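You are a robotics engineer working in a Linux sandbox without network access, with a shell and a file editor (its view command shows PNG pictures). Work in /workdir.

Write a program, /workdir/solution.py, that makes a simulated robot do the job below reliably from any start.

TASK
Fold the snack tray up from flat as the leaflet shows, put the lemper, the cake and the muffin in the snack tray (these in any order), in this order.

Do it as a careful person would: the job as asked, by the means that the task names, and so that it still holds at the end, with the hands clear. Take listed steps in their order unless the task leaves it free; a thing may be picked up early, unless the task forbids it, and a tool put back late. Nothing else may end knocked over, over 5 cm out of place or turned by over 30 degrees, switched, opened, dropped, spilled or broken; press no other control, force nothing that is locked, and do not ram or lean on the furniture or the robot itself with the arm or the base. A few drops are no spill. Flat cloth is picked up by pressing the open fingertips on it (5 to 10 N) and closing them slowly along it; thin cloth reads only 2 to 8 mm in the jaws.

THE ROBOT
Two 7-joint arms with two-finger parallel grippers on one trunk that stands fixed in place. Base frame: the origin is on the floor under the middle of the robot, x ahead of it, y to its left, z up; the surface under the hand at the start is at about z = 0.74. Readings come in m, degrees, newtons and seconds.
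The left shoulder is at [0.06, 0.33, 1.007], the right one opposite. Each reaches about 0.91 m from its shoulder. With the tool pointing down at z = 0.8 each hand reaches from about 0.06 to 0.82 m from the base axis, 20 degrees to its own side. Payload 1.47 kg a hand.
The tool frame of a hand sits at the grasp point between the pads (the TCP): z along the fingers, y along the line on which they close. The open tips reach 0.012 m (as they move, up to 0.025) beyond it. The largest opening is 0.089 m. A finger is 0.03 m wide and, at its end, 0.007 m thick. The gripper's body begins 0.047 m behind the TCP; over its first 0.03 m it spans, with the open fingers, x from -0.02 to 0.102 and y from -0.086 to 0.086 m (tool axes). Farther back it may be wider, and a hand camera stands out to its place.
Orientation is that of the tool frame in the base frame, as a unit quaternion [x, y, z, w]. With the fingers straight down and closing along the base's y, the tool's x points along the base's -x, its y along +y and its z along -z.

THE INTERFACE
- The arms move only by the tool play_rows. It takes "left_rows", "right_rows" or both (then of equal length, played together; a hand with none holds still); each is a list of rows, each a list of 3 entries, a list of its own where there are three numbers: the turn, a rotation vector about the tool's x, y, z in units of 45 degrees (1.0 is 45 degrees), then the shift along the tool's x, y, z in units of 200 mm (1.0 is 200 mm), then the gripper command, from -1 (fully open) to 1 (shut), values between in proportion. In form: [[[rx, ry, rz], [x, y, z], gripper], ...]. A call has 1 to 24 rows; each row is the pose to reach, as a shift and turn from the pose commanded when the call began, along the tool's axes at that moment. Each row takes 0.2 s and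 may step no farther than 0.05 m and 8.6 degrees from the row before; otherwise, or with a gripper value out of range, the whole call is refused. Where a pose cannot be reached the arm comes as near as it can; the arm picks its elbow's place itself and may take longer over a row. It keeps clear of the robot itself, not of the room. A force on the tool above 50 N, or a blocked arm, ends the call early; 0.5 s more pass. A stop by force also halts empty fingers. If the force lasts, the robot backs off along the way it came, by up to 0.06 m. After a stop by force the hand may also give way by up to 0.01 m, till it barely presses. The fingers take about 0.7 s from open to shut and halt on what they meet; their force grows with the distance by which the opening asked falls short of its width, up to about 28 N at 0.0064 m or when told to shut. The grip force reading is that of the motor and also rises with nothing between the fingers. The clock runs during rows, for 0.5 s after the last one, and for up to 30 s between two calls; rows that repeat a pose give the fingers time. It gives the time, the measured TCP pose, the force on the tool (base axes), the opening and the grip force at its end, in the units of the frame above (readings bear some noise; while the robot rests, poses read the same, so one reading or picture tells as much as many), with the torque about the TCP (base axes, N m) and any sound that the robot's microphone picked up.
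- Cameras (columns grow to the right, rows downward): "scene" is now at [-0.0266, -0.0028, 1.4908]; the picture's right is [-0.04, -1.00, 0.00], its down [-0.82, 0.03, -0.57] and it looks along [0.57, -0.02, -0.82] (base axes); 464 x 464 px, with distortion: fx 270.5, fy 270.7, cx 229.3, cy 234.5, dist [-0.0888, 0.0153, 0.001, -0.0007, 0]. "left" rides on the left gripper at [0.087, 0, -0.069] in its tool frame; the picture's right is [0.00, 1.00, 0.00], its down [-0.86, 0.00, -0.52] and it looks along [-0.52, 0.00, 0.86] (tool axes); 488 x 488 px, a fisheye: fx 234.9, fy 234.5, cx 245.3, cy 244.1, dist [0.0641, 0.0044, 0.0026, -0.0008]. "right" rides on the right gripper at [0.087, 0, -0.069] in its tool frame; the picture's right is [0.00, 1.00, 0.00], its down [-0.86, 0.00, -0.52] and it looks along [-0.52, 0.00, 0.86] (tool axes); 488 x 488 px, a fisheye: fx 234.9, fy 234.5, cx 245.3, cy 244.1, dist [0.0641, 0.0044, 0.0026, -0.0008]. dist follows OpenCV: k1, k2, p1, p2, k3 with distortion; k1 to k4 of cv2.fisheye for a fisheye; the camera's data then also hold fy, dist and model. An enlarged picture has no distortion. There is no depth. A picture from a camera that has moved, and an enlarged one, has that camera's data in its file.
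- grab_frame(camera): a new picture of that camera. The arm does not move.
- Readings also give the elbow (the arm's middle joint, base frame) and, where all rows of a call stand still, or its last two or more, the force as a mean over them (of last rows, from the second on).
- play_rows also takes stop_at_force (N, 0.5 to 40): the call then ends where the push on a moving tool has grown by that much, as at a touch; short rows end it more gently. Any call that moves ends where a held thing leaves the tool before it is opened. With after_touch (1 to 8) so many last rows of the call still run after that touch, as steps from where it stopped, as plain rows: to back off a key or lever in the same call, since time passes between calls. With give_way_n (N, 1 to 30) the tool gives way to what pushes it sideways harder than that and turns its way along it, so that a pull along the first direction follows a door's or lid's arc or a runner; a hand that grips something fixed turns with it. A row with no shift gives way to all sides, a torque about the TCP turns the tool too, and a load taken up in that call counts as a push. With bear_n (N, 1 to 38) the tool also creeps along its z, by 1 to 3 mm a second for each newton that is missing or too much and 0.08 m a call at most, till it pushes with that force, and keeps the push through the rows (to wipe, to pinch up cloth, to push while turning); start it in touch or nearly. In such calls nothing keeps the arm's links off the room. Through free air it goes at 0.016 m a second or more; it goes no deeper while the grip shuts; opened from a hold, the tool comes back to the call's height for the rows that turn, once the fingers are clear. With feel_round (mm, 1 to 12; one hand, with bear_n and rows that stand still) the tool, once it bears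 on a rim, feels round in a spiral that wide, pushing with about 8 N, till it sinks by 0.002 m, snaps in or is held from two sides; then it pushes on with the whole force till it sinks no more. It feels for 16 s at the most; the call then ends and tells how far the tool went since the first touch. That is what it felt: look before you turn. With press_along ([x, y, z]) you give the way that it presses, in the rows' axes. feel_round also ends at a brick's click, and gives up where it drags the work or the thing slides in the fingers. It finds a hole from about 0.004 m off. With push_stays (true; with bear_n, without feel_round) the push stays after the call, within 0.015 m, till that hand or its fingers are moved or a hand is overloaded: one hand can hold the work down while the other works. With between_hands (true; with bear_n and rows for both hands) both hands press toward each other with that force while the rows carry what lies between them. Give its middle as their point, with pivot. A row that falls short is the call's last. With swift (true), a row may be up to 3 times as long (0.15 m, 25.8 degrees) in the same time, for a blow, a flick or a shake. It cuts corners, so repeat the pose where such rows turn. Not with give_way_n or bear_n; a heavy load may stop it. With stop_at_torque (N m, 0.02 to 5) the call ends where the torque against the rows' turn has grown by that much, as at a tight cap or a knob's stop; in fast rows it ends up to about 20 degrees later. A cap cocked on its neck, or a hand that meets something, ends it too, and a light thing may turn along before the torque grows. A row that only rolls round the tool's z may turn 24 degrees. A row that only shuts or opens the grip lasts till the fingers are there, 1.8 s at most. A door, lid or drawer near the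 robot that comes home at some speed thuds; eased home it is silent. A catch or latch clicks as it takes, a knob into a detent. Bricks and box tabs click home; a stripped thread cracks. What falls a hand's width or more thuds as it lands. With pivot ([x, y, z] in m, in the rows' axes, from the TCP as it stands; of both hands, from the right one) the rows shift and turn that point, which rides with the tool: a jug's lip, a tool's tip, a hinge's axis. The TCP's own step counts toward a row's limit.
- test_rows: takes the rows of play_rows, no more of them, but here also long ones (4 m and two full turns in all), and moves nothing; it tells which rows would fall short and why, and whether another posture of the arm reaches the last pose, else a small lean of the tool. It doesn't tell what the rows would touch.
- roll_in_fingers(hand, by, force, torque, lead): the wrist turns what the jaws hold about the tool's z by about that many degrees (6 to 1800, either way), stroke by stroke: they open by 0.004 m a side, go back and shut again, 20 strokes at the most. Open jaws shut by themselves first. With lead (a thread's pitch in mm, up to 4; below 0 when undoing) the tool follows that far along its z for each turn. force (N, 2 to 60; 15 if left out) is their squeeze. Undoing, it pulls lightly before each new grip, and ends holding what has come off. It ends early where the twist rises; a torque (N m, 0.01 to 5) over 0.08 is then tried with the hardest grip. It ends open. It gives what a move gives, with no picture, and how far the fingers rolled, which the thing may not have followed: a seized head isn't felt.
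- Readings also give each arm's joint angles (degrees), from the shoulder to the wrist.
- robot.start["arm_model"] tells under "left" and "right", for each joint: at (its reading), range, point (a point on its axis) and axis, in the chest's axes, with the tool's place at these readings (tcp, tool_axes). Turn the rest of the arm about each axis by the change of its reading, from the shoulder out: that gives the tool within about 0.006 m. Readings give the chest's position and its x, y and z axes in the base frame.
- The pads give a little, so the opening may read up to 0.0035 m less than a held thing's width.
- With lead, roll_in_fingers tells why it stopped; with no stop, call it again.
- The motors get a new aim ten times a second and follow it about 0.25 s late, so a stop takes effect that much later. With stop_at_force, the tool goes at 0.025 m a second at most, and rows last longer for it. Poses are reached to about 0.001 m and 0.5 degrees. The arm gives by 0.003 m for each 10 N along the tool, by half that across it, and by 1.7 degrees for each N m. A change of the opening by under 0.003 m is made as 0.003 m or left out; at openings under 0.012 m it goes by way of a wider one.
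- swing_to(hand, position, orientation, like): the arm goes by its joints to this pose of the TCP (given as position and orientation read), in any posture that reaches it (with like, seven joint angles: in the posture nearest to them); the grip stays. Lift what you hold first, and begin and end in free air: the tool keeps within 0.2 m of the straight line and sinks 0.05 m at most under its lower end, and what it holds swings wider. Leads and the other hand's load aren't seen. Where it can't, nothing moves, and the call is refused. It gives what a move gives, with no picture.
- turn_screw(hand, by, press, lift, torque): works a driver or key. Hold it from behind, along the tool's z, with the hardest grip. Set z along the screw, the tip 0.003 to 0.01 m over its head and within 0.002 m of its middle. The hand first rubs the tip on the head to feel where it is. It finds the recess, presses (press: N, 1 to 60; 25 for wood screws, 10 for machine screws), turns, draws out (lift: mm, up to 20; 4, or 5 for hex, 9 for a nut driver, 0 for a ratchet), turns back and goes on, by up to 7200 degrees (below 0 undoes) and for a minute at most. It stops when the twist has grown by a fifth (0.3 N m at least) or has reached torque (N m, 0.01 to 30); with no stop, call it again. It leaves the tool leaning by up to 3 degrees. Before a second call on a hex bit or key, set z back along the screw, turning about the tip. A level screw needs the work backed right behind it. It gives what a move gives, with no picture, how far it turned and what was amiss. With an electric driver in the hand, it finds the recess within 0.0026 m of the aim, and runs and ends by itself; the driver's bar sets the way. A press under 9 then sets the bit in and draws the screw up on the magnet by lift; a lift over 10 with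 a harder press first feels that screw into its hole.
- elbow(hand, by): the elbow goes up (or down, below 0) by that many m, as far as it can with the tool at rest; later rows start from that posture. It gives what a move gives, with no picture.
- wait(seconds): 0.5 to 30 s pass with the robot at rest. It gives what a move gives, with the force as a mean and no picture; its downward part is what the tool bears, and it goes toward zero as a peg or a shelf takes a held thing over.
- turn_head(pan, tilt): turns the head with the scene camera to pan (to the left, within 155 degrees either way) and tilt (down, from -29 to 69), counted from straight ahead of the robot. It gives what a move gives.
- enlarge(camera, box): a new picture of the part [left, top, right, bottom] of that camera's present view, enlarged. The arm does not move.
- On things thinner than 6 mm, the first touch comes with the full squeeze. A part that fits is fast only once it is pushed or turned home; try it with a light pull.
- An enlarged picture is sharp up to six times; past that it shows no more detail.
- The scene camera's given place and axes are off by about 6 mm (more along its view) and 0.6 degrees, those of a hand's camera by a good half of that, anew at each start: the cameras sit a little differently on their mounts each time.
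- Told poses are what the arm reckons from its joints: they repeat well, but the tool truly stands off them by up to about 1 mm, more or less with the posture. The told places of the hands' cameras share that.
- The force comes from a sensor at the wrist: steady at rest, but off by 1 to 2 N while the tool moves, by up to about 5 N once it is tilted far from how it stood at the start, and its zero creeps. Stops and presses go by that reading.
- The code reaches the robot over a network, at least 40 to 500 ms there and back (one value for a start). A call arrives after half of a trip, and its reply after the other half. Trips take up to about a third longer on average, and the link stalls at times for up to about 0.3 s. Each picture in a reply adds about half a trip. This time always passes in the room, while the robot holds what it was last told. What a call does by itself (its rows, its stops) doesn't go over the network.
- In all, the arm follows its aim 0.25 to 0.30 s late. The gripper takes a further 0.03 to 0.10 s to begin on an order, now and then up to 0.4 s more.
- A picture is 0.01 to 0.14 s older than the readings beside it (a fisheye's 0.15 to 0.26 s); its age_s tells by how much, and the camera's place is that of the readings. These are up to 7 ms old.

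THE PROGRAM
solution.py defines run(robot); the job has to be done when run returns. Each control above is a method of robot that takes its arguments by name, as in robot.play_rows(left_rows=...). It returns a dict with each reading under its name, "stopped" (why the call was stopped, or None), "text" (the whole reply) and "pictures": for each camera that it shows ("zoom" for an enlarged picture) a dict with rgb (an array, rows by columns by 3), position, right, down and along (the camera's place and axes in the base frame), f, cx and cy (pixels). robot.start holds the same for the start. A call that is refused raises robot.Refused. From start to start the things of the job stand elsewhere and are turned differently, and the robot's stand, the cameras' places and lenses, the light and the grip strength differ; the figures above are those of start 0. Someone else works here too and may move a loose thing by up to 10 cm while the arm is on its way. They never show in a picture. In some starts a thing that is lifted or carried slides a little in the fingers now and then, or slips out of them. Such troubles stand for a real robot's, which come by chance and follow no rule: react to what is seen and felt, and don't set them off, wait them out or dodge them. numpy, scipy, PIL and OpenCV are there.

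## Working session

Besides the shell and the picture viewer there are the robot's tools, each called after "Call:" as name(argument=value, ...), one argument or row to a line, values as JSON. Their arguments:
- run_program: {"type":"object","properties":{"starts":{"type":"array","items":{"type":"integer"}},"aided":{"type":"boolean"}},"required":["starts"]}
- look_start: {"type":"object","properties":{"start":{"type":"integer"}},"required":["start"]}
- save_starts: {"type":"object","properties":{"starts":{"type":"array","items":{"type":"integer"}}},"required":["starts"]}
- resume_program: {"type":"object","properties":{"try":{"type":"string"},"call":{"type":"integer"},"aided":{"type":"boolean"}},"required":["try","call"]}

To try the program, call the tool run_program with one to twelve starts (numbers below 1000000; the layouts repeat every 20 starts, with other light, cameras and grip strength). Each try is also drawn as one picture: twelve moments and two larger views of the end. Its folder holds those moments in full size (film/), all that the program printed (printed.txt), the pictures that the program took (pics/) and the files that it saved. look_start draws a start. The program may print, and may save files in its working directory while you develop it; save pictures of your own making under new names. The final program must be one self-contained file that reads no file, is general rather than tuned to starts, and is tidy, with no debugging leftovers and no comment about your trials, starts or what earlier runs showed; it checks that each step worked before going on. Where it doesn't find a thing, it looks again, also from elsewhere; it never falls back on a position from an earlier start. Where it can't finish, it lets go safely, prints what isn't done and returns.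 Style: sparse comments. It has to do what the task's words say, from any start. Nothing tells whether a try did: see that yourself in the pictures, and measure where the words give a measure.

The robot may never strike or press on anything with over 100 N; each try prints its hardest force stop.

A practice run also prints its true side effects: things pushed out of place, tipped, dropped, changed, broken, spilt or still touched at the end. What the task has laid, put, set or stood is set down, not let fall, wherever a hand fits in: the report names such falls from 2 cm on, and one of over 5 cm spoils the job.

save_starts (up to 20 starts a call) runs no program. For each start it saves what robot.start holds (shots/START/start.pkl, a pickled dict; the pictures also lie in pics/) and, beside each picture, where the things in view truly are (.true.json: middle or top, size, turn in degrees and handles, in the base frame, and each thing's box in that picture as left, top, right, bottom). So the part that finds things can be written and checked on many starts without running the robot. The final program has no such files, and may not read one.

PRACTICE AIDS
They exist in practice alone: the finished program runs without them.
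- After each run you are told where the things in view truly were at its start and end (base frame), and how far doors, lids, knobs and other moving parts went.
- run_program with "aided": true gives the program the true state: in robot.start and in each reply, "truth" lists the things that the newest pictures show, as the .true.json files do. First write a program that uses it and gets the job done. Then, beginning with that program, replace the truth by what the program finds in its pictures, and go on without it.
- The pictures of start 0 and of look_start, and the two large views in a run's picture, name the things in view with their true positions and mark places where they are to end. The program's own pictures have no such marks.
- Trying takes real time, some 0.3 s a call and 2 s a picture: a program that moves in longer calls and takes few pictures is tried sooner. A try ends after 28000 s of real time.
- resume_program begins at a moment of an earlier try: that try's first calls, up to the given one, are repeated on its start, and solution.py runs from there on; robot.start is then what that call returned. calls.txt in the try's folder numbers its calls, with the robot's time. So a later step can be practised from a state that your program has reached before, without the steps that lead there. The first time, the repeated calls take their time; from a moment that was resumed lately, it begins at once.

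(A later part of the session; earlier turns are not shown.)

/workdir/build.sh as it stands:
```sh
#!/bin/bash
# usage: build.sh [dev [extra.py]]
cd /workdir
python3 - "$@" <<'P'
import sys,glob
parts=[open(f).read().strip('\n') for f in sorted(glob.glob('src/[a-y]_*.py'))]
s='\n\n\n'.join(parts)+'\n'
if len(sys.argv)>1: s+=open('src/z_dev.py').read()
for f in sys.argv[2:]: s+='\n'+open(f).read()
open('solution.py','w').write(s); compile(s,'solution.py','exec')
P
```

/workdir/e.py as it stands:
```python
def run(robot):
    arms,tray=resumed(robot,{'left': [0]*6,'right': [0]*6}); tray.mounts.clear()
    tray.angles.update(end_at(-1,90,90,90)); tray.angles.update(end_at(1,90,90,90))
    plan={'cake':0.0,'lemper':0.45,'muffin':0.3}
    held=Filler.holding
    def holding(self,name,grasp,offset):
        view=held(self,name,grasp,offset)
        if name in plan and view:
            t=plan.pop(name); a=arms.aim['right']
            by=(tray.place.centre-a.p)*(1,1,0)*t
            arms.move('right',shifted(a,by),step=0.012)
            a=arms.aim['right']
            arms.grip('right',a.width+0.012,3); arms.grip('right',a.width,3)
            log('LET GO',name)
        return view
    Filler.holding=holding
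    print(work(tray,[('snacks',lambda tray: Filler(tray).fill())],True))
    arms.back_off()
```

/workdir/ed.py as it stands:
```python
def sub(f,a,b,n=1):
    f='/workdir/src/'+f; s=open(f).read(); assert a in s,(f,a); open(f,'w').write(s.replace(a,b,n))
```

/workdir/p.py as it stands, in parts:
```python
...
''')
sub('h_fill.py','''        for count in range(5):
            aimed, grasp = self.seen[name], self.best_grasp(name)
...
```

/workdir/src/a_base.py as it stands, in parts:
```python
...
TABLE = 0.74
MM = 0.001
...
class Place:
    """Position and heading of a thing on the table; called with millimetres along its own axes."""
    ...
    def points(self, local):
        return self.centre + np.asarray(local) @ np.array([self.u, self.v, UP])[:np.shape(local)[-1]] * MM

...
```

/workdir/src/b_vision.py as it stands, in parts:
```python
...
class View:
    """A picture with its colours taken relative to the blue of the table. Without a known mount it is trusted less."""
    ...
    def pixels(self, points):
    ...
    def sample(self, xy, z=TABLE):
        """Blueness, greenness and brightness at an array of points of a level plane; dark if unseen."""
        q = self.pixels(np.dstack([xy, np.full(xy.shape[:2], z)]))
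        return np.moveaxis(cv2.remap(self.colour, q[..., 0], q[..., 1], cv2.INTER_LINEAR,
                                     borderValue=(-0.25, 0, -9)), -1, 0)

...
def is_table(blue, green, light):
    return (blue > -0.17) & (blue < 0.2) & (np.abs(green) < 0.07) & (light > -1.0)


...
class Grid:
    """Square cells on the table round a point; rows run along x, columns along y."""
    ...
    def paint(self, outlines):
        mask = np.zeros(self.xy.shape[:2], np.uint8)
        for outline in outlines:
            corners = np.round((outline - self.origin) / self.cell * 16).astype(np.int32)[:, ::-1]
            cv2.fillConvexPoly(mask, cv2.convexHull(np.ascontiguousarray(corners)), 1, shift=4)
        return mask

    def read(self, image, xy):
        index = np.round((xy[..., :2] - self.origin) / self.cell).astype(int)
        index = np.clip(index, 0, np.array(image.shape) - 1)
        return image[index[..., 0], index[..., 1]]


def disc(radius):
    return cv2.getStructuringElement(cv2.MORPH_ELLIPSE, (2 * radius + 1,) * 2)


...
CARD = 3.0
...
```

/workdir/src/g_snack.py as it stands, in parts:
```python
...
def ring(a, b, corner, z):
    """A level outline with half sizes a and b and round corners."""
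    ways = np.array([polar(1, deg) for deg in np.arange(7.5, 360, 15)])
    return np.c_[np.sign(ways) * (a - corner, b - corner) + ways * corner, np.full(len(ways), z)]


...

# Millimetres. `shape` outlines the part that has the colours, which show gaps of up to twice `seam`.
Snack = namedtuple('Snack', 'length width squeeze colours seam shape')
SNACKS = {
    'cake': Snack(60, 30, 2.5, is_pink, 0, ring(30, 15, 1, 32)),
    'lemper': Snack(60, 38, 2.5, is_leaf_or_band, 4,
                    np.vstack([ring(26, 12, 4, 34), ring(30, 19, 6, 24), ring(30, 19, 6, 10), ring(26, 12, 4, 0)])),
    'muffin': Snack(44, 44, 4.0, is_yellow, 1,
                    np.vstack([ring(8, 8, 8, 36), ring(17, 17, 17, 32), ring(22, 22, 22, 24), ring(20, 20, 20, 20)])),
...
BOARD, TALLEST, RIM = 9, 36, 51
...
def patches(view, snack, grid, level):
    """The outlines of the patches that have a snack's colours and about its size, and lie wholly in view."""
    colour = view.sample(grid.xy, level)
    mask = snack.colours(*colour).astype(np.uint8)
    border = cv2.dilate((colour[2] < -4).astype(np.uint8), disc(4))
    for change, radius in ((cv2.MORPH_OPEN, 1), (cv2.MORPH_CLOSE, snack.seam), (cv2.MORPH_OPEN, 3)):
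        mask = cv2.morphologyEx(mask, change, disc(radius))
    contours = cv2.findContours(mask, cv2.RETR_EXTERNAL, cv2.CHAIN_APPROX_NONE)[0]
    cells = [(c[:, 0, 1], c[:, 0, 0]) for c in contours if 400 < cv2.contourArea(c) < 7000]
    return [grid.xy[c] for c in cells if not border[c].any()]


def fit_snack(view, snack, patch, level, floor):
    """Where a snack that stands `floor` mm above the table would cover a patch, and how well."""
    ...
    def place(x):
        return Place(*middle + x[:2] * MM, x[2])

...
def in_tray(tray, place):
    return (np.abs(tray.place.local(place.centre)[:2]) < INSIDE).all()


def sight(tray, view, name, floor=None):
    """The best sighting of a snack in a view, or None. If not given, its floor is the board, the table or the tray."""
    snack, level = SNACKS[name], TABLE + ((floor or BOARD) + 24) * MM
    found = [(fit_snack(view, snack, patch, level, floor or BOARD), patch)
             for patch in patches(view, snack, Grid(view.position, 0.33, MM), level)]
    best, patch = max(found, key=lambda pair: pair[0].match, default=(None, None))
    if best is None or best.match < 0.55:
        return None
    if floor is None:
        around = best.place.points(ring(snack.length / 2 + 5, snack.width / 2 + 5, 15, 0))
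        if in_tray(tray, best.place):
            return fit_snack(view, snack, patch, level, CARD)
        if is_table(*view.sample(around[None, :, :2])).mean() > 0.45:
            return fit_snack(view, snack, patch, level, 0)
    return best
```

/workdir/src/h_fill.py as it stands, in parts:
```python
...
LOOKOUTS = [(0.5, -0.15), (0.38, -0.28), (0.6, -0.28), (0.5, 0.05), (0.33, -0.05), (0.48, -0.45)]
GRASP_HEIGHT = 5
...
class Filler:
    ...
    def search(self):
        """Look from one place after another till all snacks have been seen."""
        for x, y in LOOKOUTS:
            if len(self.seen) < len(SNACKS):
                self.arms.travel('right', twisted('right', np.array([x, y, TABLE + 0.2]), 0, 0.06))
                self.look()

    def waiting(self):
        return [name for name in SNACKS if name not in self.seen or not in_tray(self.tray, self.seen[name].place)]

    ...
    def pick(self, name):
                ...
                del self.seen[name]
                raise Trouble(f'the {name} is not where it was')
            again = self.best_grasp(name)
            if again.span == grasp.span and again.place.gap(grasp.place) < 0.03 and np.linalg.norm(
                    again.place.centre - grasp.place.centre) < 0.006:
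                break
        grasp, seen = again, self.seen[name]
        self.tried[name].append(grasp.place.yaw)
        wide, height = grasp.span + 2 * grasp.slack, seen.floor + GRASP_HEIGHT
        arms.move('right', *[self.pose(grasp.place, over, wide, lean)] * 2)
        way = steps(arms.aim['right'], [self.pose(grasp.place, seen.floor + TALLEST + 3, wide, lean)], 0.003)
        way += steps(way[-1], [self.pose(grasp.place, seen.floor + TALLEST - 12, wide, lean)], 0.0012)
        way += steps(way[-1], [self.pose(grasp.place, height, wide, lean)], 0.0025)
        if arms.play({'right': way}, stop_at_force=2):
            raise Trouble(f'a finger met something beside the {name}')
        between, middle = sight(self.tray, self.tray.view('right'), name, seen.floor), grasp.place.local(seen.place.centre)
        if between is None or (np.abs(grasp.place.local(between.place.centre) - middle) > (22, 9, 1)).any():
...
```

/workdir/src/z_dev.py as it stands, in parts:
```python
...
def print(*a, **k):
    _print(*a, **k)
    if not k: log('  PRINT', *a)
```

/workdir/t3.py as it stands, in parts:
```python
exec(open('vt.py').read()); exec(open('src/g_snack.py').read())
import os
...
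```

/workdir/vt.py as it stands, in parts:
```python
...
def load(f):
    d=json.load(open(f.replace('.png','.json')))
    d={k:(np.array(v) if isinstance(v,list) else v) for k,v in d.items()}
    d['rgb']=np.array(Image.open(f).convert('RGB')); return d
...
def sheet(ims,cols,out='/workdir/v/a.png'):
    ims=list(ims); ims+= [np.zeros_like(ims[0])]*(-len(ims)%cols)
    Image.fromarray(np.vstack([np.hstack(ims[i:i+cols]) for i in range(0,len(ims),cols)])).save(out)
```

```bash
cd /workdir && cp -r src src_065 && python3 - <<'E'
from ed import sub
sub('g_snack.py','''# Millimetres. `shape` outlines the part that has the colours, which show gaps of up to twice `seam`.
Snack = namedtuple('Snack', 'length width squeeze colours seam shape')
SNACKS = {
    'cake': Snack(60, 30, 2.5, is_pink, 0, ring(30, 15, 1, 32)),
    'lemper': Snack(60, 38, 2.5, is_leaf_or_band, 4,''','''# Millimetres. `shape` outlines the part that has the colours, which show gaps of up to twice `seam`
# and vary in brightness by up to `grain`.
Snack = namedtuple('Snack', 'length width squeeze colours seam grain shape')
SNACKS = {
    'cake': Snack(60, 30, 2.5, is_pink, 0, np.inf, ring(30, 15, 1, 32)),
    'lemper': Snack(60, 38, 2.5, is_leaf_or_band, 4, np.inf,''')
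sub('g_snack.py',"Snack(44, 44, 4.0, is_yellow, 1,","Snack(44, 44, 4.0, is_yellow, 1, 0.04,")
sub('g_snack.py','''    return [grid.xy[c] for c in cells if not border[c].any()]
''','''    return [grid.xy[c] for c in cells if not border[c].any() and grain(view, grid.xy[c], level) < snack.grain]


def grain(view, patch, level):
    """How much the brightness varies from spot to spot within a patch."""
    grid = Grid(patch.mean(0), 0.05, MM)
    light = view.sample(grid.xy, level)[2].copy()
    return np.median(np.abs(light - cv2.blur(light, (7, 7)))[cv2.erode(grid.paint([patch]), disc(3)) > 0])
''')
sub('g_snack.py','''        around = best.place.points(ring(snack.length / 2 + 5, snack.width / 2 + 5, 15, 0))
        if in_tray(tray, best.place):
            return fit_snack(view, snack, patch, level, CARD)
        if is_table(*view.sample(around[None, :, :2])).mean() > 0.45:
''','''        if in_tray(tray, best.place):
            return fit_snack(view, snack, patch, level, CARD)
        around = view.sample(best.place.points(ring(snack.length / 2 + 5, snack.width / 2 + 5, 15, 0))[None, :, :2])
        if is_table(*around).sum() > 0.35 * max(((around[2] > -1) & ~snack.colours(*around)).sum(), 8):
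''')
sub('h_fill.py','''        """Look from one place after another till all snacks have been seen."""
        for x, y in LOOKOUTS:
            if len(self.seen) < len(SNACKS):''','''        """Look from one place after another till all snacks have been seen well."""
        for x, y in LOOKOUTS:
            if any(name not in self.seen or self.seen[name].match < 0.75 for name in self.waiting()):''')
sub('h_fill.py',"wide, height = grasp.span + 2 * grasp.slack, seen.floor + GRASP_HEIGHT","wide, height = grasp.span + 2 * grasp.slack, max(seen.floor + GRASP_HEIGHT, BOARD + 3)")
E
cat > t4.py <<'E'
exec(open('vt.py').read()); exec(open('src/g_snack.py').read())
import warnings; warnings.simplefilter('error')
rows=pickle.load(open('v/rows.pkl','rb')); out=[]
class T: place=Place(9,9,0)
for f in sorted({r[6] for r in rows}):
    view=View(load(f)); sn=SNACKS['muffin']._replace(grain=9); level=TABLE+33*MM
    for p in patches(view,sn,Grid(view.position,0.33,MM),level):
        s=fit_snack(view,sn,p,level,9)
        if s.match>0.55:
            gg=Grid(p.mean(0),0.05,MM); b=np.median(view.sample(gg.xy,level)[0][gg.paint([p])>0])
            out.append((s.place.centre[1]<-0.28 and b<-1.03,s.match,grain(view,p,level)*100,f))
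for flag in (False,True):
    a=np.array([r[1:3] for r in out if r[0]==flag]); print(flag,len(a)); print(np.percentile(a,[0,2,10,50,90,98,100],axis=0).round(2).T)
print([(round(float(r[2]),1),round(float(r[1]),2),r[3][5:]) for r in sorted(out,key=lambda r:-r[2]) if not r[0]][:6])
print('disc let through',sorted([(round(float(r[1]),2),round(float(r[2]),1)) for r in out if r[0] and r[2]<4])[::-1][:12])
E
time python3 t4.py
```

```text
False 476
[[0.55 0.61 0.79 0.93 0.96 0.97 0.98]
 [0.22 0.67 0.85 1.31 2.08 5.9  9.99]]
True 55
[[ 0.56  0.56  0.58  0.65  0.83  0.85  0.86]
 [ 0.71  1.28  1.77  4.92  9.35 10.78 11.42]]
[(10.0, 0.78, '062_start29/pics/399_right.png'), (9.9, 0.55, '062_start29/pics/394_right.png'), (9.7, 0.77, '061_start16/pics/421_right.png'), (8.4, 0.77, '065_start36/pics/422_right.png'), (8.0, 0.7, '062_start26/pics/369_right.png'), (6.9, 0.56, '062_start26/pics/399_right.png')]
disc let through [(0.83, 1.9), (0.79, 3.7), (0.78, 3.4), (0.78, 2.6), (0.76, 3.6), (0.76, 2.3), (0.76, 2.3), (0.75, 2.7), (0.74, 2.1), (0.71, 1.8), (0.66, 3.1), (0.64, 1.8)]Exception ignored in: <_io.FileIO name='v/rows.pkl' mode='rb' closefd=True>
Traceback (most recent call last):
  File "/workdir/t4.py", line 3, in <module>
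    rows=pickle.load(open('v/rows.pkl','rb')); out=[]
ResourceWarning: unclosed file <_io.BufferedReader name='v/rows.pkl'>
Exception ignored in: <_io.FileIO name='runs/061_start11/pics/000_right.json' mode='rb' closefd=True>
Traceback (most recent call last):
  File "<string>", line 8, in load
ResourceWarning: unclosed file <_io.TextIOWrapper name='runs/061_start11/pics/000_right.json' mode='r' encoding='UTF-8'>
Exception ignored in: <_io.FileIO name='runs/061_start11/pics/215_right.json' mode='rb' closefd=True>
Traceback (most recent call last):
  File "<string>", line 8, in load
ResourceWarning: unclosed file <_io.TextIOWrapper name='runs/061_start11/pics/215_right.json' mode='r' encoding='UTF-8'>
Exception ignored in: <_io.FileIO name='runs/061_start11/pics/358_right.json' mode='rb' closefd=True>
Traceback (most recent call last):
  File "<string>", line 8, in load
ResourceWarning: unclosed file <_io.TextIOWrapper name='runs/061_start11/pics/358_right.json' mode='r' encoding='UTF-8'>
Exception ignored in: <_io.FileIO name='runs/061_start11/pics/361_right.json' mode='rb' closefd=True>
Traceback (most recent call last):
  File "<string>", line 8, in load
ResourceWarning: unclosed file <_io.TextIOWrapper name='runs/061_start11/pics/361_right.json' mode='r' encoding='UTF-8'>
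Exception ignored in: <_io.FileIO name='runs/061_start11/pics/371_right.json' mode='rb' closefd=True>
Traceback (most recent call last):
  File "<string>", line 8, in load
ResourceWarning: unclosed file <_io.TextIOWrapper name='runs/061_start11/pics/371_right.json' mode='r' encoding='UTF-8'>
Exception ignored in: <_io.FileIO name='runs/061_start11/pics/418_right.json' mode='rb' closefd=True>
Traceback (most recent call last):
  File "<string>", line 8, in load
ResourceWarning: unclosed file <_io.TextIOWrapper name='runs/061_start11/pics/418_right.json' mode='r' encoding='UTF-8'>
Exception ignored in: <_io.FileIO name='runs/061_start11/pics/422_right.json' mode='rb' closefd=True>
Traceback (most recent call last):
  File "<string>", line 8, in load
ResourceWarning: unclosed file <_io.TextIOWrapper name='runs/061_start11/pics/422_right.json' mode='r' encoding='UTF-8'>
Exception ignored in: <_io.FileIO name='runs/061_start11/pics/428_right.json' mode='rb' closefd=True>
Traceback (most recent call last):
  File "<string>", line 8, in load
ResourceWarning: unclosed file <_io.TextIOWrapper name='runs/061_start11/pics/428_right.json' mode='r' encoding='UTF-8'>
Exception ignored in: <_io.FileIO name='runs/061_start11/pics/442_right.json' mode='rb' closefd=True>
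Traceback (most recent call last):
  File "<string>", line 8, in load
ResourceWarning: unclosed file <_io.TextIOWrapper name='runs/061_start11/pics/442_right.json' mode='r' encoding='UTF-8'>
Exception ignored in: <_io.FileIO name='runs/061_start12/pics/000_right.json' mode='rb' closefd=True>
Traceback (most recent call last):
  File "<string>", line 8, in load
ResourceWarning: unclosed file <_io.TextIOWrapper name='runs/061_start12/pics/000_right.json' mode='r' encoding='UTF-8'>
Exception ignored in: <_io.FileIO name='runs/061_start12/pics/355_right.json' mode='rb' closefd=True>
Traceback (most recent call last):
  File "<string>", line 8, in load
ResourceWarning: unclosed file <_io.TextIOWrapper name='runs/061_start12/pics/355_right.json' mode='r' encoding='UTF-8'>
Exception ignored in: <_io.FileIO name='runs/061_start12/pics/358_right.json' mode='rb' closefd=True>
Traceback (most recent call last):
  File "<string>", line 8, in load
ResourceWarning: unclosed file <_io.TextIOWrapper name='runs/061_start12/pics/358_right.json' mode='r' encoding='UTF-8'>
Exception ignored in: <_io.FileIO name='runs/061_start12/pics/361_right.json' mode='rb' closefd=True>
Traceback (most recent call last):
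  File "<string>", line 8, in load
ResourceWarning: unclosed file <_io.TextIOWrapper name='runs/061_start12/pics/361_right.json' mode='r' encoding='UTF-8'>
Exception ignored in: <_io.FileIO name='runs/061_start12/pics/366_right.json' mode='rb' closefd=True>
Traceback (most recent call last):
  File "<string>", line 8, in load
ResourceWarning: unclosed file <_io.TextIOWrapper name='runs/061_start12/pics/366_right.json' mode='r' encoding='UTF-8'>
Exception ignored in: <_io.FileIO name='runs/061_start12/pics/371_right.json' mode='rb' closefd=True>
Traceback (most recent call last):
  File "<string>", line 8, in load
ResourceWarning: unclosed file <_io.TextIOWrapper name='runs/061_start12/pics/371_right.json' mode='r' encoding='UTF-8'>
Exception ignored in: <_io.FileIO name='runs/061_start12/pics/391_right.json' mode='rb' closefd=True>
Traceback (most recent call last):
  File "<string>", line 8, in load
ResourceWarning: unclosed file <_io.TextIOWrapper name='runs/061_start12/pics/391_right.json' mode='r' encoding='UTF-8'>
Exception ignored in: <_io.FileIO name='runs/061_start12/pics/400_right.json' mode='rb' closefd=True>
Traceback (most recent call last):
  File "<string>", line 8, in load
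ResourceWarning: unclosed file <_io.TextIOWrapper name='runs/061_start12/pics/400_right.json' mode='r' encoding='UTF-8'>
Exception ignored in: <_io.FileIO name='runs/061_start12/pics/418_right.json' mode='rb' closefd=True>
Traceback (most recent call last):
  File "<string>", line 8, in load
ResourceWarning: unclosed file <_io.TextIOWrapper name='runs/061_start12/pics/418_right.json' mode='r' encoding='UTF-8'>
Exception ignored in: <_io.FileIO name='runs/061_start12/pics/422_right.json' mode='rb' closefd=True>
Traceback (most recent call last):
  File "<string>", line 8, in load
ResourceWarning: unclosed file <_io.TextIOWrapper name='runs/061_start12/pics/422_right.json' mode='r' encoding='UTF-8'>
Exception ignored in: <_io.FileIO name='runs/061_start12/pics/428_right.json' mode='rb' closefd=True>
Traceback (most recent call last):
  File "<string>", line 8, in load
ResourceWarning: unclosed file <_io.TextIOWrapper name='runs/061_start12/pics/428_right.json' mode='r' encoding='UTF-8'>
Exception ignored in: <_io.FileIO name='runs/061_start12/pics/442_right.json' mode='rb' closefd=True>
Traceback (most recent call last):
  File "<string>", line 8, in load
ResourceWarning: unclosed file <_io.TextIOWrapper name='runs/061_start12/pics/442_right.json' mode='r' encoding='UTF-8'>
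Exception ignored in: <_io.FileIO name='runs/061_start13/pics/000_right.json' mode='rb' closefd=True>
Traceback (most recent call last):
  File "<string>", line 8, in load
ResourceWarning: unclosed file <_io.TextIOWrapper name='runs/061_start13/pics/000_right.json' mode='r' encoding='UTF-8'>
Exception ignored in: <_io.FileIO name='runs/061_start13/pics/018_right.json' mode='rb' closefd=True>
Traceback (most recent call last):
  File "<string>", line 8, in load
ResourceWarning: unclosed file <_io.TextIOWrapper name='runs/061_start13/pics/018_right.json' mode='r' encoding='UTF-8'>
Exception ignored in: <_io.FileIO name='runs/061_start13/pics/032_right.json' mode='rb' closefd=True>
Traceback (most recent call last):
  File "<string>", line 8, in load
ResourceWarning: unclosed file <_io.TextIOWrapper name='runs/061_start13/pics/032_right.json' mode='r' encoding='UTF-8'>
Exception ignored in: <_io.FileIO name='runs/061_start13/pics/211_right.json' mode='rb' closefd=True>
Traceback (most recent call last):
  File "<string>", line 8, in load
ResourceWarning: unclosed file <_io.TextIOWrapper name='runs/061_start13/pics/211_right.json' mode='r' encoding='UTF-8'>
Exception ignored in: <_io.FileIO name='runs/061_start13/pics/325_right.json' mode='rb' closefd=True>
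Traceback (most recent call last):
  File "<string>", line 8, in load
ResourceWarning: unclosed file <_io.TextIOWrapper name='runs/061_start13/pics/325_right.json' mode='r' encoding='UTF-8'>
Exception ignored in: <_io.FileIO name='runs/061_start13/pics/328_right.json' mode='rb' closefd=True>
Traceback (most recent call last):
  File "<string>", line 8, in load
ResourceWarning: unclosed file <_io.TextIOWrapper name='runs/061_start13/pics/328_right.json' mode='r' encoding='UTF-8'>
Exception ignored in: <_io.FileIO name='runs/061_start13/pics/333_right.json' mode='rb' closefd=True>
Traceback (most recent call last):
  File "<string>", line 8, in load
ResourceWarning: unclosed file <_io.TextIOWrapper name='runs/061_start13/pics/333_right.json' mode='r' encoding='UTF-8'>
Exception ignored in: <_io.FileIO name='runs/061_start13/pics/338_right.json' mode='rb' closefd=True>
Traceback (most recent call last):
  File "<string>", line 8, in load
ResourceWarning: unclosed file <_io.TextIOWrapper name='runs/061_start13/pics/338_right.json' mode='r' encoding='UTF-8'>
Exception ignored in: <_io.FileIO name='runs/061_start13/pics/358_right.json' mode='rb' closefd=True>
Traceback (most recent call last):
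  File "<string>", line 8, in load
ResourceWarning: unclosed file <_io.TextIOWrapper name='runs/061_start13/pics/358_right.json' mode='r' encoding='UTF-8'>
Exception ignored in: <_io.FileIO name='runs/061_start13/pics/368_right.json' mode='rb' closefd=True>
Traceback (most recent call last):
  File "<string>", line 8, in load
ResourceWarning: unclosed file <_io.TextIOWrapper name='runs/061_start13/pics/368_right.json' mode='r' encoding='UTF-8'>
Exception ignored in: <_io.FileIO name='runs/061_start13/pics/386_right.json' mode='rb' closefd=True>
Traceback (most recent call last):
  File "<string>", line 8, in load
ResourceWarning: unclosed file <_io.TextIOWrapper name='runs/061_start13/pics/386_right.json' mode='r' encoding='UTF-8'>
Exception ignored in: <_io.FileIO name='runs/061_start13/pics/390_right.json' mode='rb' closefd=True>
Traceback (most recent call last):
  File "<string>", line 8, in load
ResourceWarning: unclosed file <_io.TextIOWrapper name='runs/061_start13/pics/390_right.json' mode='r' encoding='UTF-8'>
Exception ignored in: <_io.FileIO name='runs/061_start13/pics/395_right.json' mode='rb' closefd=True>
Traceback (most recent call last):
  File "<string>", line 8, in load
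ResourceWarning: unclosed file <_io.TextIOWrapper name='runs/061_start13/pics/395_right.json' mode='r' encoding='UTF-8'>
Exception ignored in: <_io.FileIO name='runs/061_start13/pics/409_right.json' mode='rb' closefd=True>
Traceback (most recent call last):
  File "<string>", line 8, in load
ResourceWarning: unclosed file <_io.TextIOWrapper name='runs/061_start13/pics/409_right.json' mode='r' encoding='UTF-8'>
Exception ignored in: <_io.FileIO name='runs/061_start15/pics/000_right.json' mode='rb' closefd=True>
Traceback (most recent call last):
  File "<string>", line 8, in load
ResourceWarning: unclosed file <_io.TextIOWrapper name='runs/061_start15/pics/000_right.json' mode='r' encoding='UTF-8'>
Exception ignored in: <_io.FileIO name='runs/061_start15/pics/031_right.json' mode='rb' closefd=True>
Traceback (most recent call last):
  File "<string>", line 8, in load
ResourceWarning: unclosed file <_io.TextIOWrapper name='runs/061_start15/pics/031_right.json' mode='r' encoding='UTF-8'>
Exception ignored in: <_io.FileIO name='runs/061_start15/pics/041_right.json' mode='rb' closefd=True>
Traceback (most recent call last):
  File "<string>", line 8, in load
ResourceWarning: unclosed file <_io.TextIOWrapper name='runs/061_start15/pics/041_right.json' mode='r' encoding='UTF-8'>
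Exception ignored in: <_io.FileIO name='runs/061_start15/pics/212_right.json' mode='rb' closefd=True>
Traceback (most recent call last):
  File "<string>", line 8, in load
ResourceWarning: unclosed file <_io.TextIOWrapper name='runs/061_start15/pics/212_right.json' mode='r' encoding='UTF-8'>
Exception ignored in: <_io.FileIO name='runs/061_start15/pics/287_right.json' mode='rb' closefd=True>
Traceback (most recent call last):
  File "<string>", line 8, in load
ResourceWarning: unclosed file <_io.TextIOWrapper name='runs/061_start15/pics/287_right.json' mode='r' encoding='UTF-8'>
Exception ignored in: <_io.FileIO name='runs/061_start15/pics/351_right.json' mode='rb' closefd=True>
Traceback (most recent call last):
  File "<string>", line 8, in load
ResourceWarning: unclosed file <_io.TextIOWrapper name='runs/061_start15/pics/351_right.json' mode='r' encoding='UTF-8'>
Exception ignored in: <_io.FileIO name='runs/061_start15/pics/354_right.json' mode='rb' closefd=True>
Traceback (most recent call last):
  File "<string>", line 8, in load
ResourceWarning: unclosed file <_io.TextIOWrapper name='runs/061_start15/pics/354_right.json' mode='r' encoding='UTF-8'>
Exception ignored in: <_io.FileIO name='runs/061_start15/pics/357_right.json' mode='rb' closefd=True>
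Traceback (most recent call last):
  File "<string>", line 8, in load
ResourceWarning: unclosed file <_io.TextIOWrapper name='runs/061_start15/pics/357_right.json' mode='r' encoding='UTF-8'>
Exception ignored in: <_io.FileIO name='runs/061_start15/pics/362_right.json' mode='rb' closefd=True>
Traceback (most recent call last):
  File "<string>", line 8, in load
ResourceWarning: unclosed file <_io.TextIOWrapper name='runs/061_start15/pics/362_right.json' mode='r' encoding='UTF-8'>
Exception ignored in: <_io.FileIO name='runs/061_start15/pics/367_right.json' mode='rb' closefd=True>
Traceback (most recent call last):
  File "<string>", line 8, in load
ResourceWarning: unclosed file <_io.TextIOWrapper name='runs/061_start15/pics/367_right.json' mode='r' encoding='UTF-8'>
Exception ignored in: <_io.FileIO name='runs/061_start15/pics/385_right.json' mode='rb' closefd=True>
Traceback (most recent call last):
  File "<string>", line 8, in load
ResourceWarning: unclosed file <_io.TextIOWrapper name='runs/061_start15/pics/385_right.json' mode='r' encoding='UTF-8'>
Exception ignored in: <_io.FileIO name='runs/061_start15/pics/394_right.json' mode='rb' closefd=True>
Traceback (most recent call last):
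  File "<string>", line 8, in load
ResourceWarning: unclosed file <_io.TextIOWrapper name='runs/061_start15/pics/394_right.json' mode='r' encoding='UTF-8'>
Exception ignored in: <_io.FileIO name='runs/061_start15/pics/409_right.json' mode='rb' closefd=True>
Traceback (most recent call last):
  File "<string>", line 8, in load
ResourceWarning: unclosed file <_io.TextIOWrapper name='runs/061_start15/pics/409_right.json' mode='r' encoding='UTF-8'>
Exception ignored in: <_io.FileIO name='runs/061_start15/pics/412_right.json' mode='rb' closefd=True>
Traceback (most recent call last):
  File "<string>", line 8, in load
ResourceWarning: unclosed file <_io.TextIOWrapper name='runs/061_start15/pics/412_right.json' mode='r' encoding='UTF-8'>
Exception ignored in: <_io.FileIO name='runs/061_start15/pics/416_right.json' mode='rb' closefd=True>
< truncated lines 203-1718 >
...' mode='rb' closefd=True>
Traceback (most recent call last):
  File "<string>", line 8, in load
ResourceWarning: unclosed file <_io.TextIOWrapper name='runs/065_start42/pics/393_right.json' mode='r' encoding='UTF-8'>
Exception ignored in: <_io.FileIO name='runs/065_start42/pics/399_right.json' mode='rb' closefd=True>
Traceback (most recent call last):
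  File "<string>", line 8, in load
ResourceWarning: unclosed file <_io.TextIOWrapper name='runs/065_start42/pics/399_right.json' mode='r' encoding='UTF-8'>
Exception ignored in: <_io.FileIO name='runs/065_start42/pics/415_right.json' mode='rb' closefd=True>
Traceback (most recent call last):
  File "<string>", line 8, in load
ResourceWarning: unclosed file <_io.TextIOWrapper name='runs/065_start42/pics/415_right.json' mode='r' encoding='UTF-8'>
Exception ignored in: <_io.FileIO name='runs/065_start42/pics/425_right.json' mode='rb' closefd=True>
Traceback (most recent call last):
  File "<string>", line 8, in load
ResourceWarning: unclosed file <_io.TextIOWrapper name='runs/065_start42/pics/425_right.json' mode='r' encoding='UTF-8'>
Exception ignored in: <_io.FileIO name='runs/065_start42/pics/442_right.json' mode='rb' closefd=True>
Traceback (most recent call last):
  File "<string>", line 8, in load
ResourceWarning: unclosed file <_io.TextIOWrapper name='runs/065_start42/pics/442_right.json' mode='r' encoding='UTF-8'>
Exception ignored in: <_io.FileIO name='runs/065_start42/pics/446_right.json' mode='rb' closefd=True>
Traceback (most recent call last):
  File "<string>", line 8, in load
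ResourceWarning: unclosed file <_io.TextIOWrapper name='runs/065_start42/pics/446_right.json' mode='r' encoding='UTF-8'>
Exception ignored in: <_io.FileIO name='runs/065_start42/pics/451_right.json' mode='rb' closefd=True>
Traceback (most recent call last):
  File "<string>", line 8, in load
ResourceWarning: unclosed file <_io.TextIOWrapper name='runs/065_start42/pics/451_right.json' mode='r' encoding='UTF-8'>
Exception ignored in: <_io.FileIO name='runs/065_start42/pics/465_right.json' mode='rb' closefd=True>
Traceback (most recent call last):
  File "<string>", line 8, in load
ResourceWarning: unclosed file <_io.TextIOWrapper name='runs/065_start42/pics/465_right.json' mode='r' encoding='UTF-8'>
Exception ignored in: <_io.FileIO name='runs/065_start43/pics/028_right.json' mode='rb' closefd=True>
Traceback (most recent call last):
  File "<string>", line 8, in load
ResourceWarning: unclosed file <_io.TextIOWrapper name='runs/065_start43/pics/028_right.json' mode='r' encoding='UTF-8'>
Exception ignored in: <_io.FileIO name='runs/065_start43/pics/040_right.json' mode='rb' closefd=True>
Traceback (most recent call last):
  File "<string>", line 8, in load
ResourceWarning: unclosed file <_io.TextIOWrapper name='runs/065_start43/pics/040_right.json' mode='r' encoding='UTF-8'>
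Exception ignored in: <_io.FileIO name='runs/065_start43/pics/223_right.json' mode='rb' closefd=True>
Traceback (most recent call last):
  File "<string>", line 8, in load
ResourceWarning: unclosed file <_io.TextIOWrapper name='runs/065_start43/pics/223_right.json' mode='r' encoding='UTF-8'>
Exception ignored in: <_io.FileIO name='runs/065_start43/pics/299_right.json' mode='rb' closefd=True>
Traceback (most recent call last):
  File "<string>", line 8, in load
ResourceWarning: unclosed file <_io.TextIOWrapper name='runs/065_start43/pics/299_right.json' mode='r' encoding='UTF-8'>
Exception ignored in: <_io.FileIO name='runs/065_start43/pics/368_right.json' mode='rb' closefd=True>
Traceback (most recent call last):
  File "<string>", line 8, in load
ResourceWarning: unclosed file <_io.TextIOWrapper name='runs/065_start43/pics/368_right.json' mode='r' encoding='UTF-8'>
Exception ignored in: <_io.FileIO name='runs/065_start43/pics/373_right.json' mode='rb' closefd=True>
Traceback (most recent call last):
  File "<string>", line 8, in load
ResourceWarning: unclosed file <_io.TextIOWrapper name='runs/065_start43/pics/373_right.json' mode='r' encoding='UTF-8'>
Exception ignored in: <_io.FileIO name='runs/065_start43/pics/377_right.json' mode='rb' closefd=True>
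Traceback (most recent call last):
  File "<string>", line 8, in load
ResourceWarning: unclosed file <_io.TextIOWrapper name='runs/065_start43/pics/377_right.json' mode='r' encoding='UTF-8'>
Exception ignored in: <_io.FileIO name='runs/065_start43/pics/382_right.json' mode='rb' closefd=True>
Traceback (most recent call last):
  File "<string>", line 8, in load
ResourceWarning: unclosed file <_io.TextIOWrapper name='runs/065_start43/pics/382_right.json' mode='r' encoding='UTF-8'>
Exception ignored in: <_io.FileIO name='runs/065_start43/pics/400_right.json' mode='rb' closefd=True>
Traceback (most recent call last):
  File "<string>", line 8, in load
ResourceWarning: unclosed file <_io.TextIOWrapper name='runs/065_start43/pics/400_right.json' mode='r' encoding='UTF-8'>
Exception ignored in: <_io.FileIO name='runs/065_start43/pics/410_right.json' mode='rb' closefd=True>
Traceback (most recent call last):
  File "<string>", line 8, in load
ResourceWarning: unclosed file <_io.TextIOWrapper name='runs/065_start43/pics/410_right.json' mode='r' encoding='UTF-8'>
Exception ignored in: <_io.FileIO name='runs/065_start43/pics/428_right.json' mode='rb' closefd=True>
Traceback (most recent call last):
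  File "<string>", line 8, in load
ResourceWarning: unclosed file <_io.TextIOWrapper name='runs/065_start43/pics/428_right.json' mode='r' encoding='UTF-8'>
Exception ignored in: <_io.FileIO name='runs/065_start43/pics/432_right.json' mode='rb' closefd=True>
Traceback (most recent call last):
  File "<string>", line 8, in load
ResourceWarning: unclosed file <_io.TextIOWrapper name='runs/065_start43/pics/432_right.json' mode='r' encoding='UTF-8'>
Exception ignored in: <_io.FileIO name='runs/065_start43/pics/437_right.json' mode='rb' closefd=True>
Traceback (most recent call last):
  File "<string>", line 8, in load
ResourceWarning: unclosed file <_io.TextIOWrapper name='runs/065_start43/pics/437_right.json' mode='r' encoding='UTF-8'>
Exception ignored in: <_io.FileIO name='runs/065_start43/pics/451_right.json' mode='rb' closefd=True>
Traceback (most recent call last):
  File "<string>", line 8, in load
ResourceWarning: unclosed file <_io.TextIOWrapper name='runs/065_start43/pics/451_right.json' mode='r' encoding='UTF-8'>
Exception ignored in: <_io.FileIO name='runs/066_start41/pics/415_right.json' mode='rb' closefd=True>
Traceback (most recent call last):
  File "<string>", line 8, in load
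ResourceWarning: unclosed file <_io.TextIOWrapper name='runs/066_start41/pics/415_right.json' mode='r' encoding='UTF-8'>
Exception ignored in: <_io.FileIO name='runs/066_start41/pics/436_right.json' mode='rb' closefd=True>
Traceback (most recent call last):
  File "<string>", line 8, in load
ResourceWarning: unclosed file <_io.TextIOWrapper name='runs/066_start41/pics/436_right.json' mode='r' encoding='UTF-8'>
Exception ignored in: <_io.FileIO name='runs/066_start41/pics/441_right.json' mode='rb' closefd=True>
Traceback (most recent call last):
  File "<string>", line 8, in load
ResourceWarning: unclosed file <_io.TextIOWrapper name='runs/066_start41/pics/441_right.json' mode='r' encoding='UTF-8'>
Exception ignored in: <_io.FileIO name='runs/066_start41/pics/445_right.json' mode='rb' closefd=True>
Traceback (most recent call last):
  File "<string>", line 8, in load
ResourceWarning: unclosed file <_io.TextIOWrapper name='runs/066_start41/pics/445_right.json' mode='r' encoding='UTF-8'>
Exception ignored in: <_io.FileIO name='runs/066_start41/pics/450_right.json' mode='rb' closefd=True>
Traceback (most recent call last):
  File "<string>", line 8, in load
ResourceWarning: unclosed file <_io.TextIOWrapper name='runs/066_start41/pics/450_right.json' mode='r' encoding='UTF-8'>
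Exception ignored in: <_io.FileIO name='runs/066_start41/pics/467_right.json' mode='rb' closefd=True>
Traceback (most recent call last):
  File "<string>", line 8, in load
ResourceWarning: unclosed file <_io.TextIOWrapper name='runs/066_start41/pics/467_right.json' mode='r' encoding='UTF-8'>
Exception ignored in: <_io.FileIO name='runs/066_start41/pics/470_right.json' mode='rb' closefd=True>
Traceback (most recent call last):
  File "<string>", line 8, in load
ResourceWarning: unclosed file <_io.TextIOWrapper name='runs/066_start41/pics/470_right.json' mode='r' encoding='UTF-8'>
Exception ignored in: <_io.FileIO name='runs/066_start41/pics/474_right.json' mode='rb' closefd=True>
Traceback (most recent call last):
  File "<string>", line 8, in load
ResourceWarning: unclosed file <_io.TextIOWrapper name='runs/066_start41/pics/474_right.json' mode='r' encoding='UTF-8'>
Exception ignored in: <_io.FileIO name='runs/066_start41/pics/486_right.json' mode='rb' closefd=True>
Traceback (most recent call last):
  File "<string>", line 8, in load
ResourceWarning: unclosed file <_io.TextIOWrapper name='runs/066_start41/pics/486_right.json' mode='r' encoding='UTF-8'>
Exception ignored in: <_io.FileIO name='runs/066_start41/pics/488_right.json' mode='rb' closefd=True>
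Traceback (most recent call last):
  File "<string>", line 8, in load
ResourceWarning: unclosed file <_io.TextIOWrapper name='runs/066_start41/pics/488_right.json' mode='r' encoding='UTF-8'>
Exception ignored in: <_io.FileIO name='runs/066_start41/pics/490_right.json' mode='rb' closefd=True>
Traceback (most recent call last):
  File "<string>", line 8, in load
ResourceWarning: unclosed file <_io.TextIOWrapper name='runs/066_start41/pics/490_right.json' mode='r' encoding='UTF-8'>
Exception ignored in: <_io.FileIO name='runs/066_start41/pics/495_right.json' mode='rb' closefd=True>
Traceback (most recent call last):
  File "<string>", line 8, in load
ResourceWarning: unclosed file <_io.TextIOWrapper name='runs/066_start41/pics/495_right.json' mode='r' encoding='UTF-8'>
Exception ignored in: <_io.FileIO name='runs/066_start41/pics/498_right.json' mode='rb' closefd=True>
Traceback (most recent call last):
  File "<string>", line 8, in load
ResourceWarning: unclosed file <_io.TextIOWrapper name='runs/066_start41/pics/498_right.json' mode='r' encoding='UTF-8'>
Exception ignored in: <_io.FileIO name='runs/066_start41/pics/501_right.json' mode='rb' closefd=True>
Traceback (most recent call last):
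  File "<string>", line 8, in load
ResourceWarning: unclosed file <_io.TextIOWrapper name='runs/066_start41/pics/501_right.json' mode='r' encoding='UTF-8'>
Exception ignored in: <_io.FileIO name='runs/066_start41/pics/504_right.json' mode='rb' closefd=True>
Traceback (most recent call last):
  File "<string>", line 8, in load
ResourceWarning: unclosed file <_io.TextIOWrapper name='runs/066_start41/pics/504_right.json' mode='r' encoding='UTF-8'>
Exception ignored in: <_io.FileIO name='runs/066_start41/pics/515_right.json' mode='rb' closefd=True>
Traceback (most recent call last):
  File "<string>", line 8, in load
ResourceWarning: unclosed file <_io.TextIOWrapper name='runs/066_start41/pics/515_right.json' mode='r' encoding='UTF-8'>
Exception ignored in: <_io.FileIO name='runs/066_start41/pics/518_right.json' mode='rb' closefd=True>
Traceback (most recent call last):
  File "<string>", line 8, in load
ResourceWarning: unclosed file <_io.TextIOWrapper name='runs/066_start41/pics/518_right.json' mode='r' encoding='UTF-8'>
Exception ignored in: <_io.FileIO name='runs/066_start41/pics/521_right.json' mode='rb' closefd=True>
Traceback (most recent call last):
  File "<string>", line 8, in load
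ResourceWarning: unclosed file <_io.TextIOWrapper name='runs/066_start41/pics/521_right.json' mode='r' encoding='UTF-8'>
Exception ignored in: <_io.FileIO name='runs/066_start41/pics/531_right.json' mode='rb' closefd=True>
Traceback (most recent call last):
  File "<string>", line 8, in load
ResourceWarning: unclosed file <_io.TextIOWrapper name='runs/066_start41/pics/531_right.json' mode='r' encoding='UTF-8'>
Exception ignored in: <_io.FileIO name='runs/066_start41/pics/534_right.json' mode='rb' closefd=True>
Traceback (most recent call last):
  File "<string>", line 8, in load
ResourceWarning: unclosed file <_io.TextIOWrapper name='runs/066_start41/pics/534_right.json' mode='r' encoding='UTF-8'>
Exception ignored in: <_io.FileIO name='runs/066_start41/pics/537_right.json' mode='rb' closefd=True>
Traceback (most recent call last):
  File "<string>", line 8, in load
ResourceWarning: unclosed file <_io.TextIOWrapper name='runs/066_start41/pics/537_right.json' mode='r' encoding='UTF-8'>
Exception ignored in: <_io.FileIO name='runs/066_start41/pics/541_right.json' mode='rb' closefd=True>
Traceback (most recent call last):
  File "<string>", line 8, in load
ResourceWarning: unclosed file <_io.TextIOWrapper name='runs/066_start41/pics/541_right.json' mode='r' encoding='UTF-8'>
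Exception ignored in: <_io.FileIO name='runs/066_start41/pics/546_right.json' mode='rb' closefd=True>
Traceback (most recent call last):
  File "<string>", line 8, in load
ResourceWarning: unclosed file <_io.TextIOWrapper name='runs/066_start41/pics/546_right.json' mode='r' encoding='UTF-8'>
Exception ignored in: <_io.FileIO name='runs/066_start41/pics/564_right.json' mode='rb' closefd=True>
Traceback (most recent call last):
  File "<string>", line 8, in load
ResourceWarning: unclosed file <_io.TextIOWrapper name='runs/066_start41/pics/564_right.json' mode='r' encoding='UTF-8'>
Exception ignored in: <_io.FileIO name='runs/066_start41/pics/567_right.json' mode='rb' closefd=True>
Traceback (most recent call last):
  File "<string>", line 8, in load
ResourceWarning: unclosed file <_io.TextIOWrapper name='runs/066_start41/pics/567_right.json' mode='r' encoding='UTF-8'>
Exception ignored in: <_io.FileIO name='runs/066_start41/pics/573_right.json' mode='rb' closefd=True>
Traceback (most recent call last):
  File "<string>", line 8, in load
ResourceWarning: unclosed file <_io.TextIOWrapper name='runs/066_start41/pics/573_right.json' mode='r' encoding='UTF-8'>
Exception ignored in: <_io.FileIO name='runs/066_start41/pics/578_right.json' mode='rb' closefd=True>
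Traceback (most recent call last):
  File "<string>", line 8, in load
ResourceWarning: unclosed file <_io.TextIOWrapper name='runs/066_start41/pics/578_right.json' mode='r' encoding='UTF-8'>
Exception ignored in: <_io.FileIO name='runs/066_start41/pics/599_right.json' mode='rb' closefd=True>
Traceback (most recent call last):
  File "<string>", line 8, in load
ResourceWarning: unclosed file <_io.TextIOWrapper name='runs/066_start41/pics/599_right.json' mode='r' encoding='UTF-8'>

real	0m35.926s
user	0m32.716s
sys	0m4.267s
```

```bash
cd /workdir && cat > t4.py <<'E'
exec(open('vt.py').read()); exec(open('src/g_snack.py').read())
rows=pickle.load(open('v/rows.pkl','rb')); ims=[]
for f in sorted({r[6] for r in rows}):
    view=View(load(f)); sn=SNACKS['muffin']._replace(grain=9); level=TABLE+33*MM
    for p in patches(view,sn,Grid(view.position,0.33,MM),level):
        s=fit_snack(view,sn,p,level,9); g=grain(view,p,level)*100
        if s.match>0.55 and g>2.3:
            q=view.pixels(np.r_[p.mean(0),level][None])[0]
            im=cv2.resize(cv2.getRectSubPix(view.pic['rgb'],(80,80),tuple(map(float,q))),(110,110))
            cv2.putText(im,f'{g:.1f}',(2,14),0,0.5,(255,0,0),2); ims.append((g,im))
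ims.sort(key=lambda t:t[0]); print(len(ims)); sheet([i for _,i in ims][:77],11)
E
python3 t4.py 2>&1 | tail -3
```

```text
70
```

View /workdir/v/a.png

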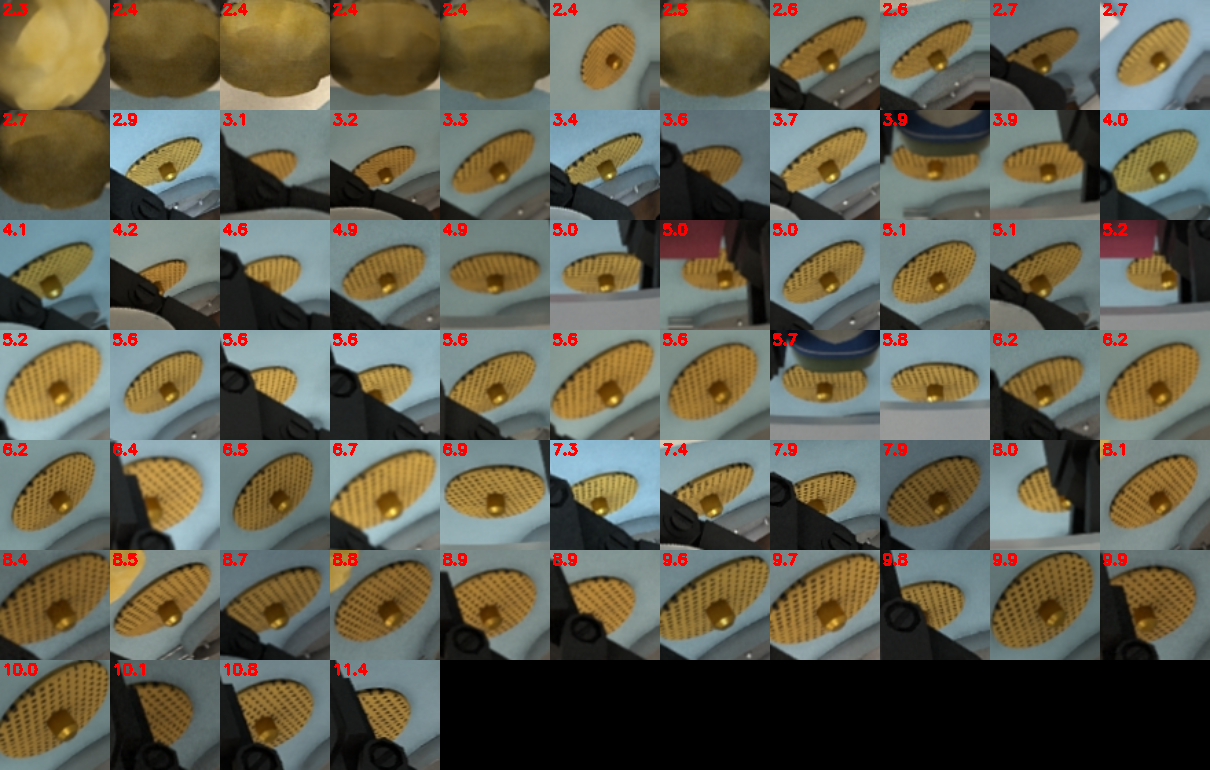

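```bash
cd /workdir && ./build.sh dev e.py && echo ok
```

```text
ok
```

Call:
resume_program(
  try="065_start41",
  call=302,
  aided=true,
)

```text
start 41: the program ran to its end; ended at 914 s after 192 calls; force stops 0; side effects: none; picture: runs/067_start41/film.png
truly, at the start (base frame, m): snack tray middle [0.442, 0.268, 0.741], turned -75.0 degrees; lemper middle [0.334, -0.109, 0.766], turned 10.0 degrees; snack tray inside top [0.446, 0.269, 0.743], turned -75.0 degrees; cake middle [0.41, -0.092, 0.765], turned -75.0 degrees; muffin middle [0.485, -0.076, 0.767], turned -78.0 degrees; snack tray back wall middle [0.52, 0.288, 0.741], turned to -0.0 degrees (shut 90.0, open 0.0); snack tray front wall middle [0.364, 0.247, 0.741], turned to -0.0 degrees (shut 90.0, open 0.0); snack tray left outer wall middle [0.411, 0.386, 0.741], turned to 0.0 degrees (shut 90.0, open 0.0); cake board middle [0.41, -0.092, 0.744], turned -78.0 degrees; snack tray left back ear middle [0.488, 0.403, 0.741], turned to 0.0 degrees (shut 90.0, open 0.0); snack tray left wall top middle [0.404, 0.413, 0.741], turned to -0.0 degrees (shut 90.0, open 0.0); snack tray right outer wall middle [0.473, 0.149, 0.741], turned to 0.0 degrees (shut 90.0, open 0.0); snack tray left front ear middle [0.335, 0.363, 0.741], turned to -0.0 degrees (shut 90.0, open 0.0); snack tray right back ear middle [0.549, 0.172, 0.741], turned to -0.0 degrees (shut 90.0, open 0.0); tray leaflet middle [0.657, 0.426, 0.873], turned -85.0 degrees; snack tray right front ear middle [0.395, 0.132, 0.741], turned to 0.0 degrees (shut 90.0, open 0.0)
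truly, at the end (base frame, m): snack tray middle [0.429, 0.168, 0.741], turned -84.0 degrees; lemper middle [0.425, 0.211, 0.76], turned 6.0 degrees; snack tray inside top [0.433, 0.168, 0.743], turned -84.0 degrees; cake middle [0.425, 0.158, 0.759], turned -174.0 degrees; muffin middle [0.435, 0.109, 0.761], turned 17.0 degrees; snack tray right wall top middle [0.438, 0.073, 0.79], turned to 85.8 degrees (shut 90.0, open 0.0); snack tray right inner wall middle [0.438, 0.077, 0.766], turned to 93.4 degrees (shut 90.0, open 0.0); snack tray right outer wall middle [0.438, 0.07, 0.766], turned to 89.4 degrees (shut 90.0, open 0.0); snack tray front wall middle [0.372, 0.162, 0.766], turned to 89.4 degrees (shut 90.0, open 0.0); snack tray back wall middle [0.485, 0.173, 0.766], turned to 89.4 degrees (shut 90.0, open 0.0); snack tray left wall top middle [0.419, 0.262, 0.79], turned to 90.0 degrees (shut 90.0, open 0.0); snack tray left inner wall middle [0.419, 0.259, 0.766], turned to 89.2 degrees (shut 90.0, open 0.0); snack tray left outer wall middle [0.419, 0.266, 0.766], turned to 89.4 degrees (shut 90.0, open 0.0); cake board middle [0.41, -0.092, 0.744], turned -78.0 degrees; tray leaflet middle [0.657, 0.426, 0.873], turned -85.0 degrees
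truly, parts that move: snack tray back wall turns from 90 (shut) to 0 (open) degrees: -0 at the start, -0 to 89.4 on the way, 89.4 at the end; snack tray front wall turns from 90 (shut) to 0 (open) degrees: -0 at the start, -0 to 89.4 on the way, 89.4 at the end; snack tray left outer wall turns from 90 (shut) to 0 (open) degrees: 0 at the start, 0 to 89.4 on the way, 89.4 at the end; snack tray left back ear turns from 90 (shut) to 0 (open) degrees: 0 at the start, 0 to 89.5 on the way, 89.5 at the end; snack tray left wall top turns from 90 (shut) to 0 (open) degrees: -0 at the start, -0 to 90 on the way, 90 at the end; snack tray right outer wall turns from 90 (shut) to 0 (open) degrees: 0 at the start, 0 to 89.4 on the way, 89.4 at the end; snack tray left front ear turns from 90 (shut) to 0 (open) degrees: -0 at the start, -0 to 89.5 on the way, 89.5 at the end; snack tray right back ear turns from 90 (shut) to 0 (open) degrees: -0 at the start, -0 to 89.5 on the way, 89.5 at the end
Trying again: the cake slipped out of the fingers.
Trying again: the lemper slipped out of the fingers.
Trying again: the muffin slipped out of the fingers.
[]
```

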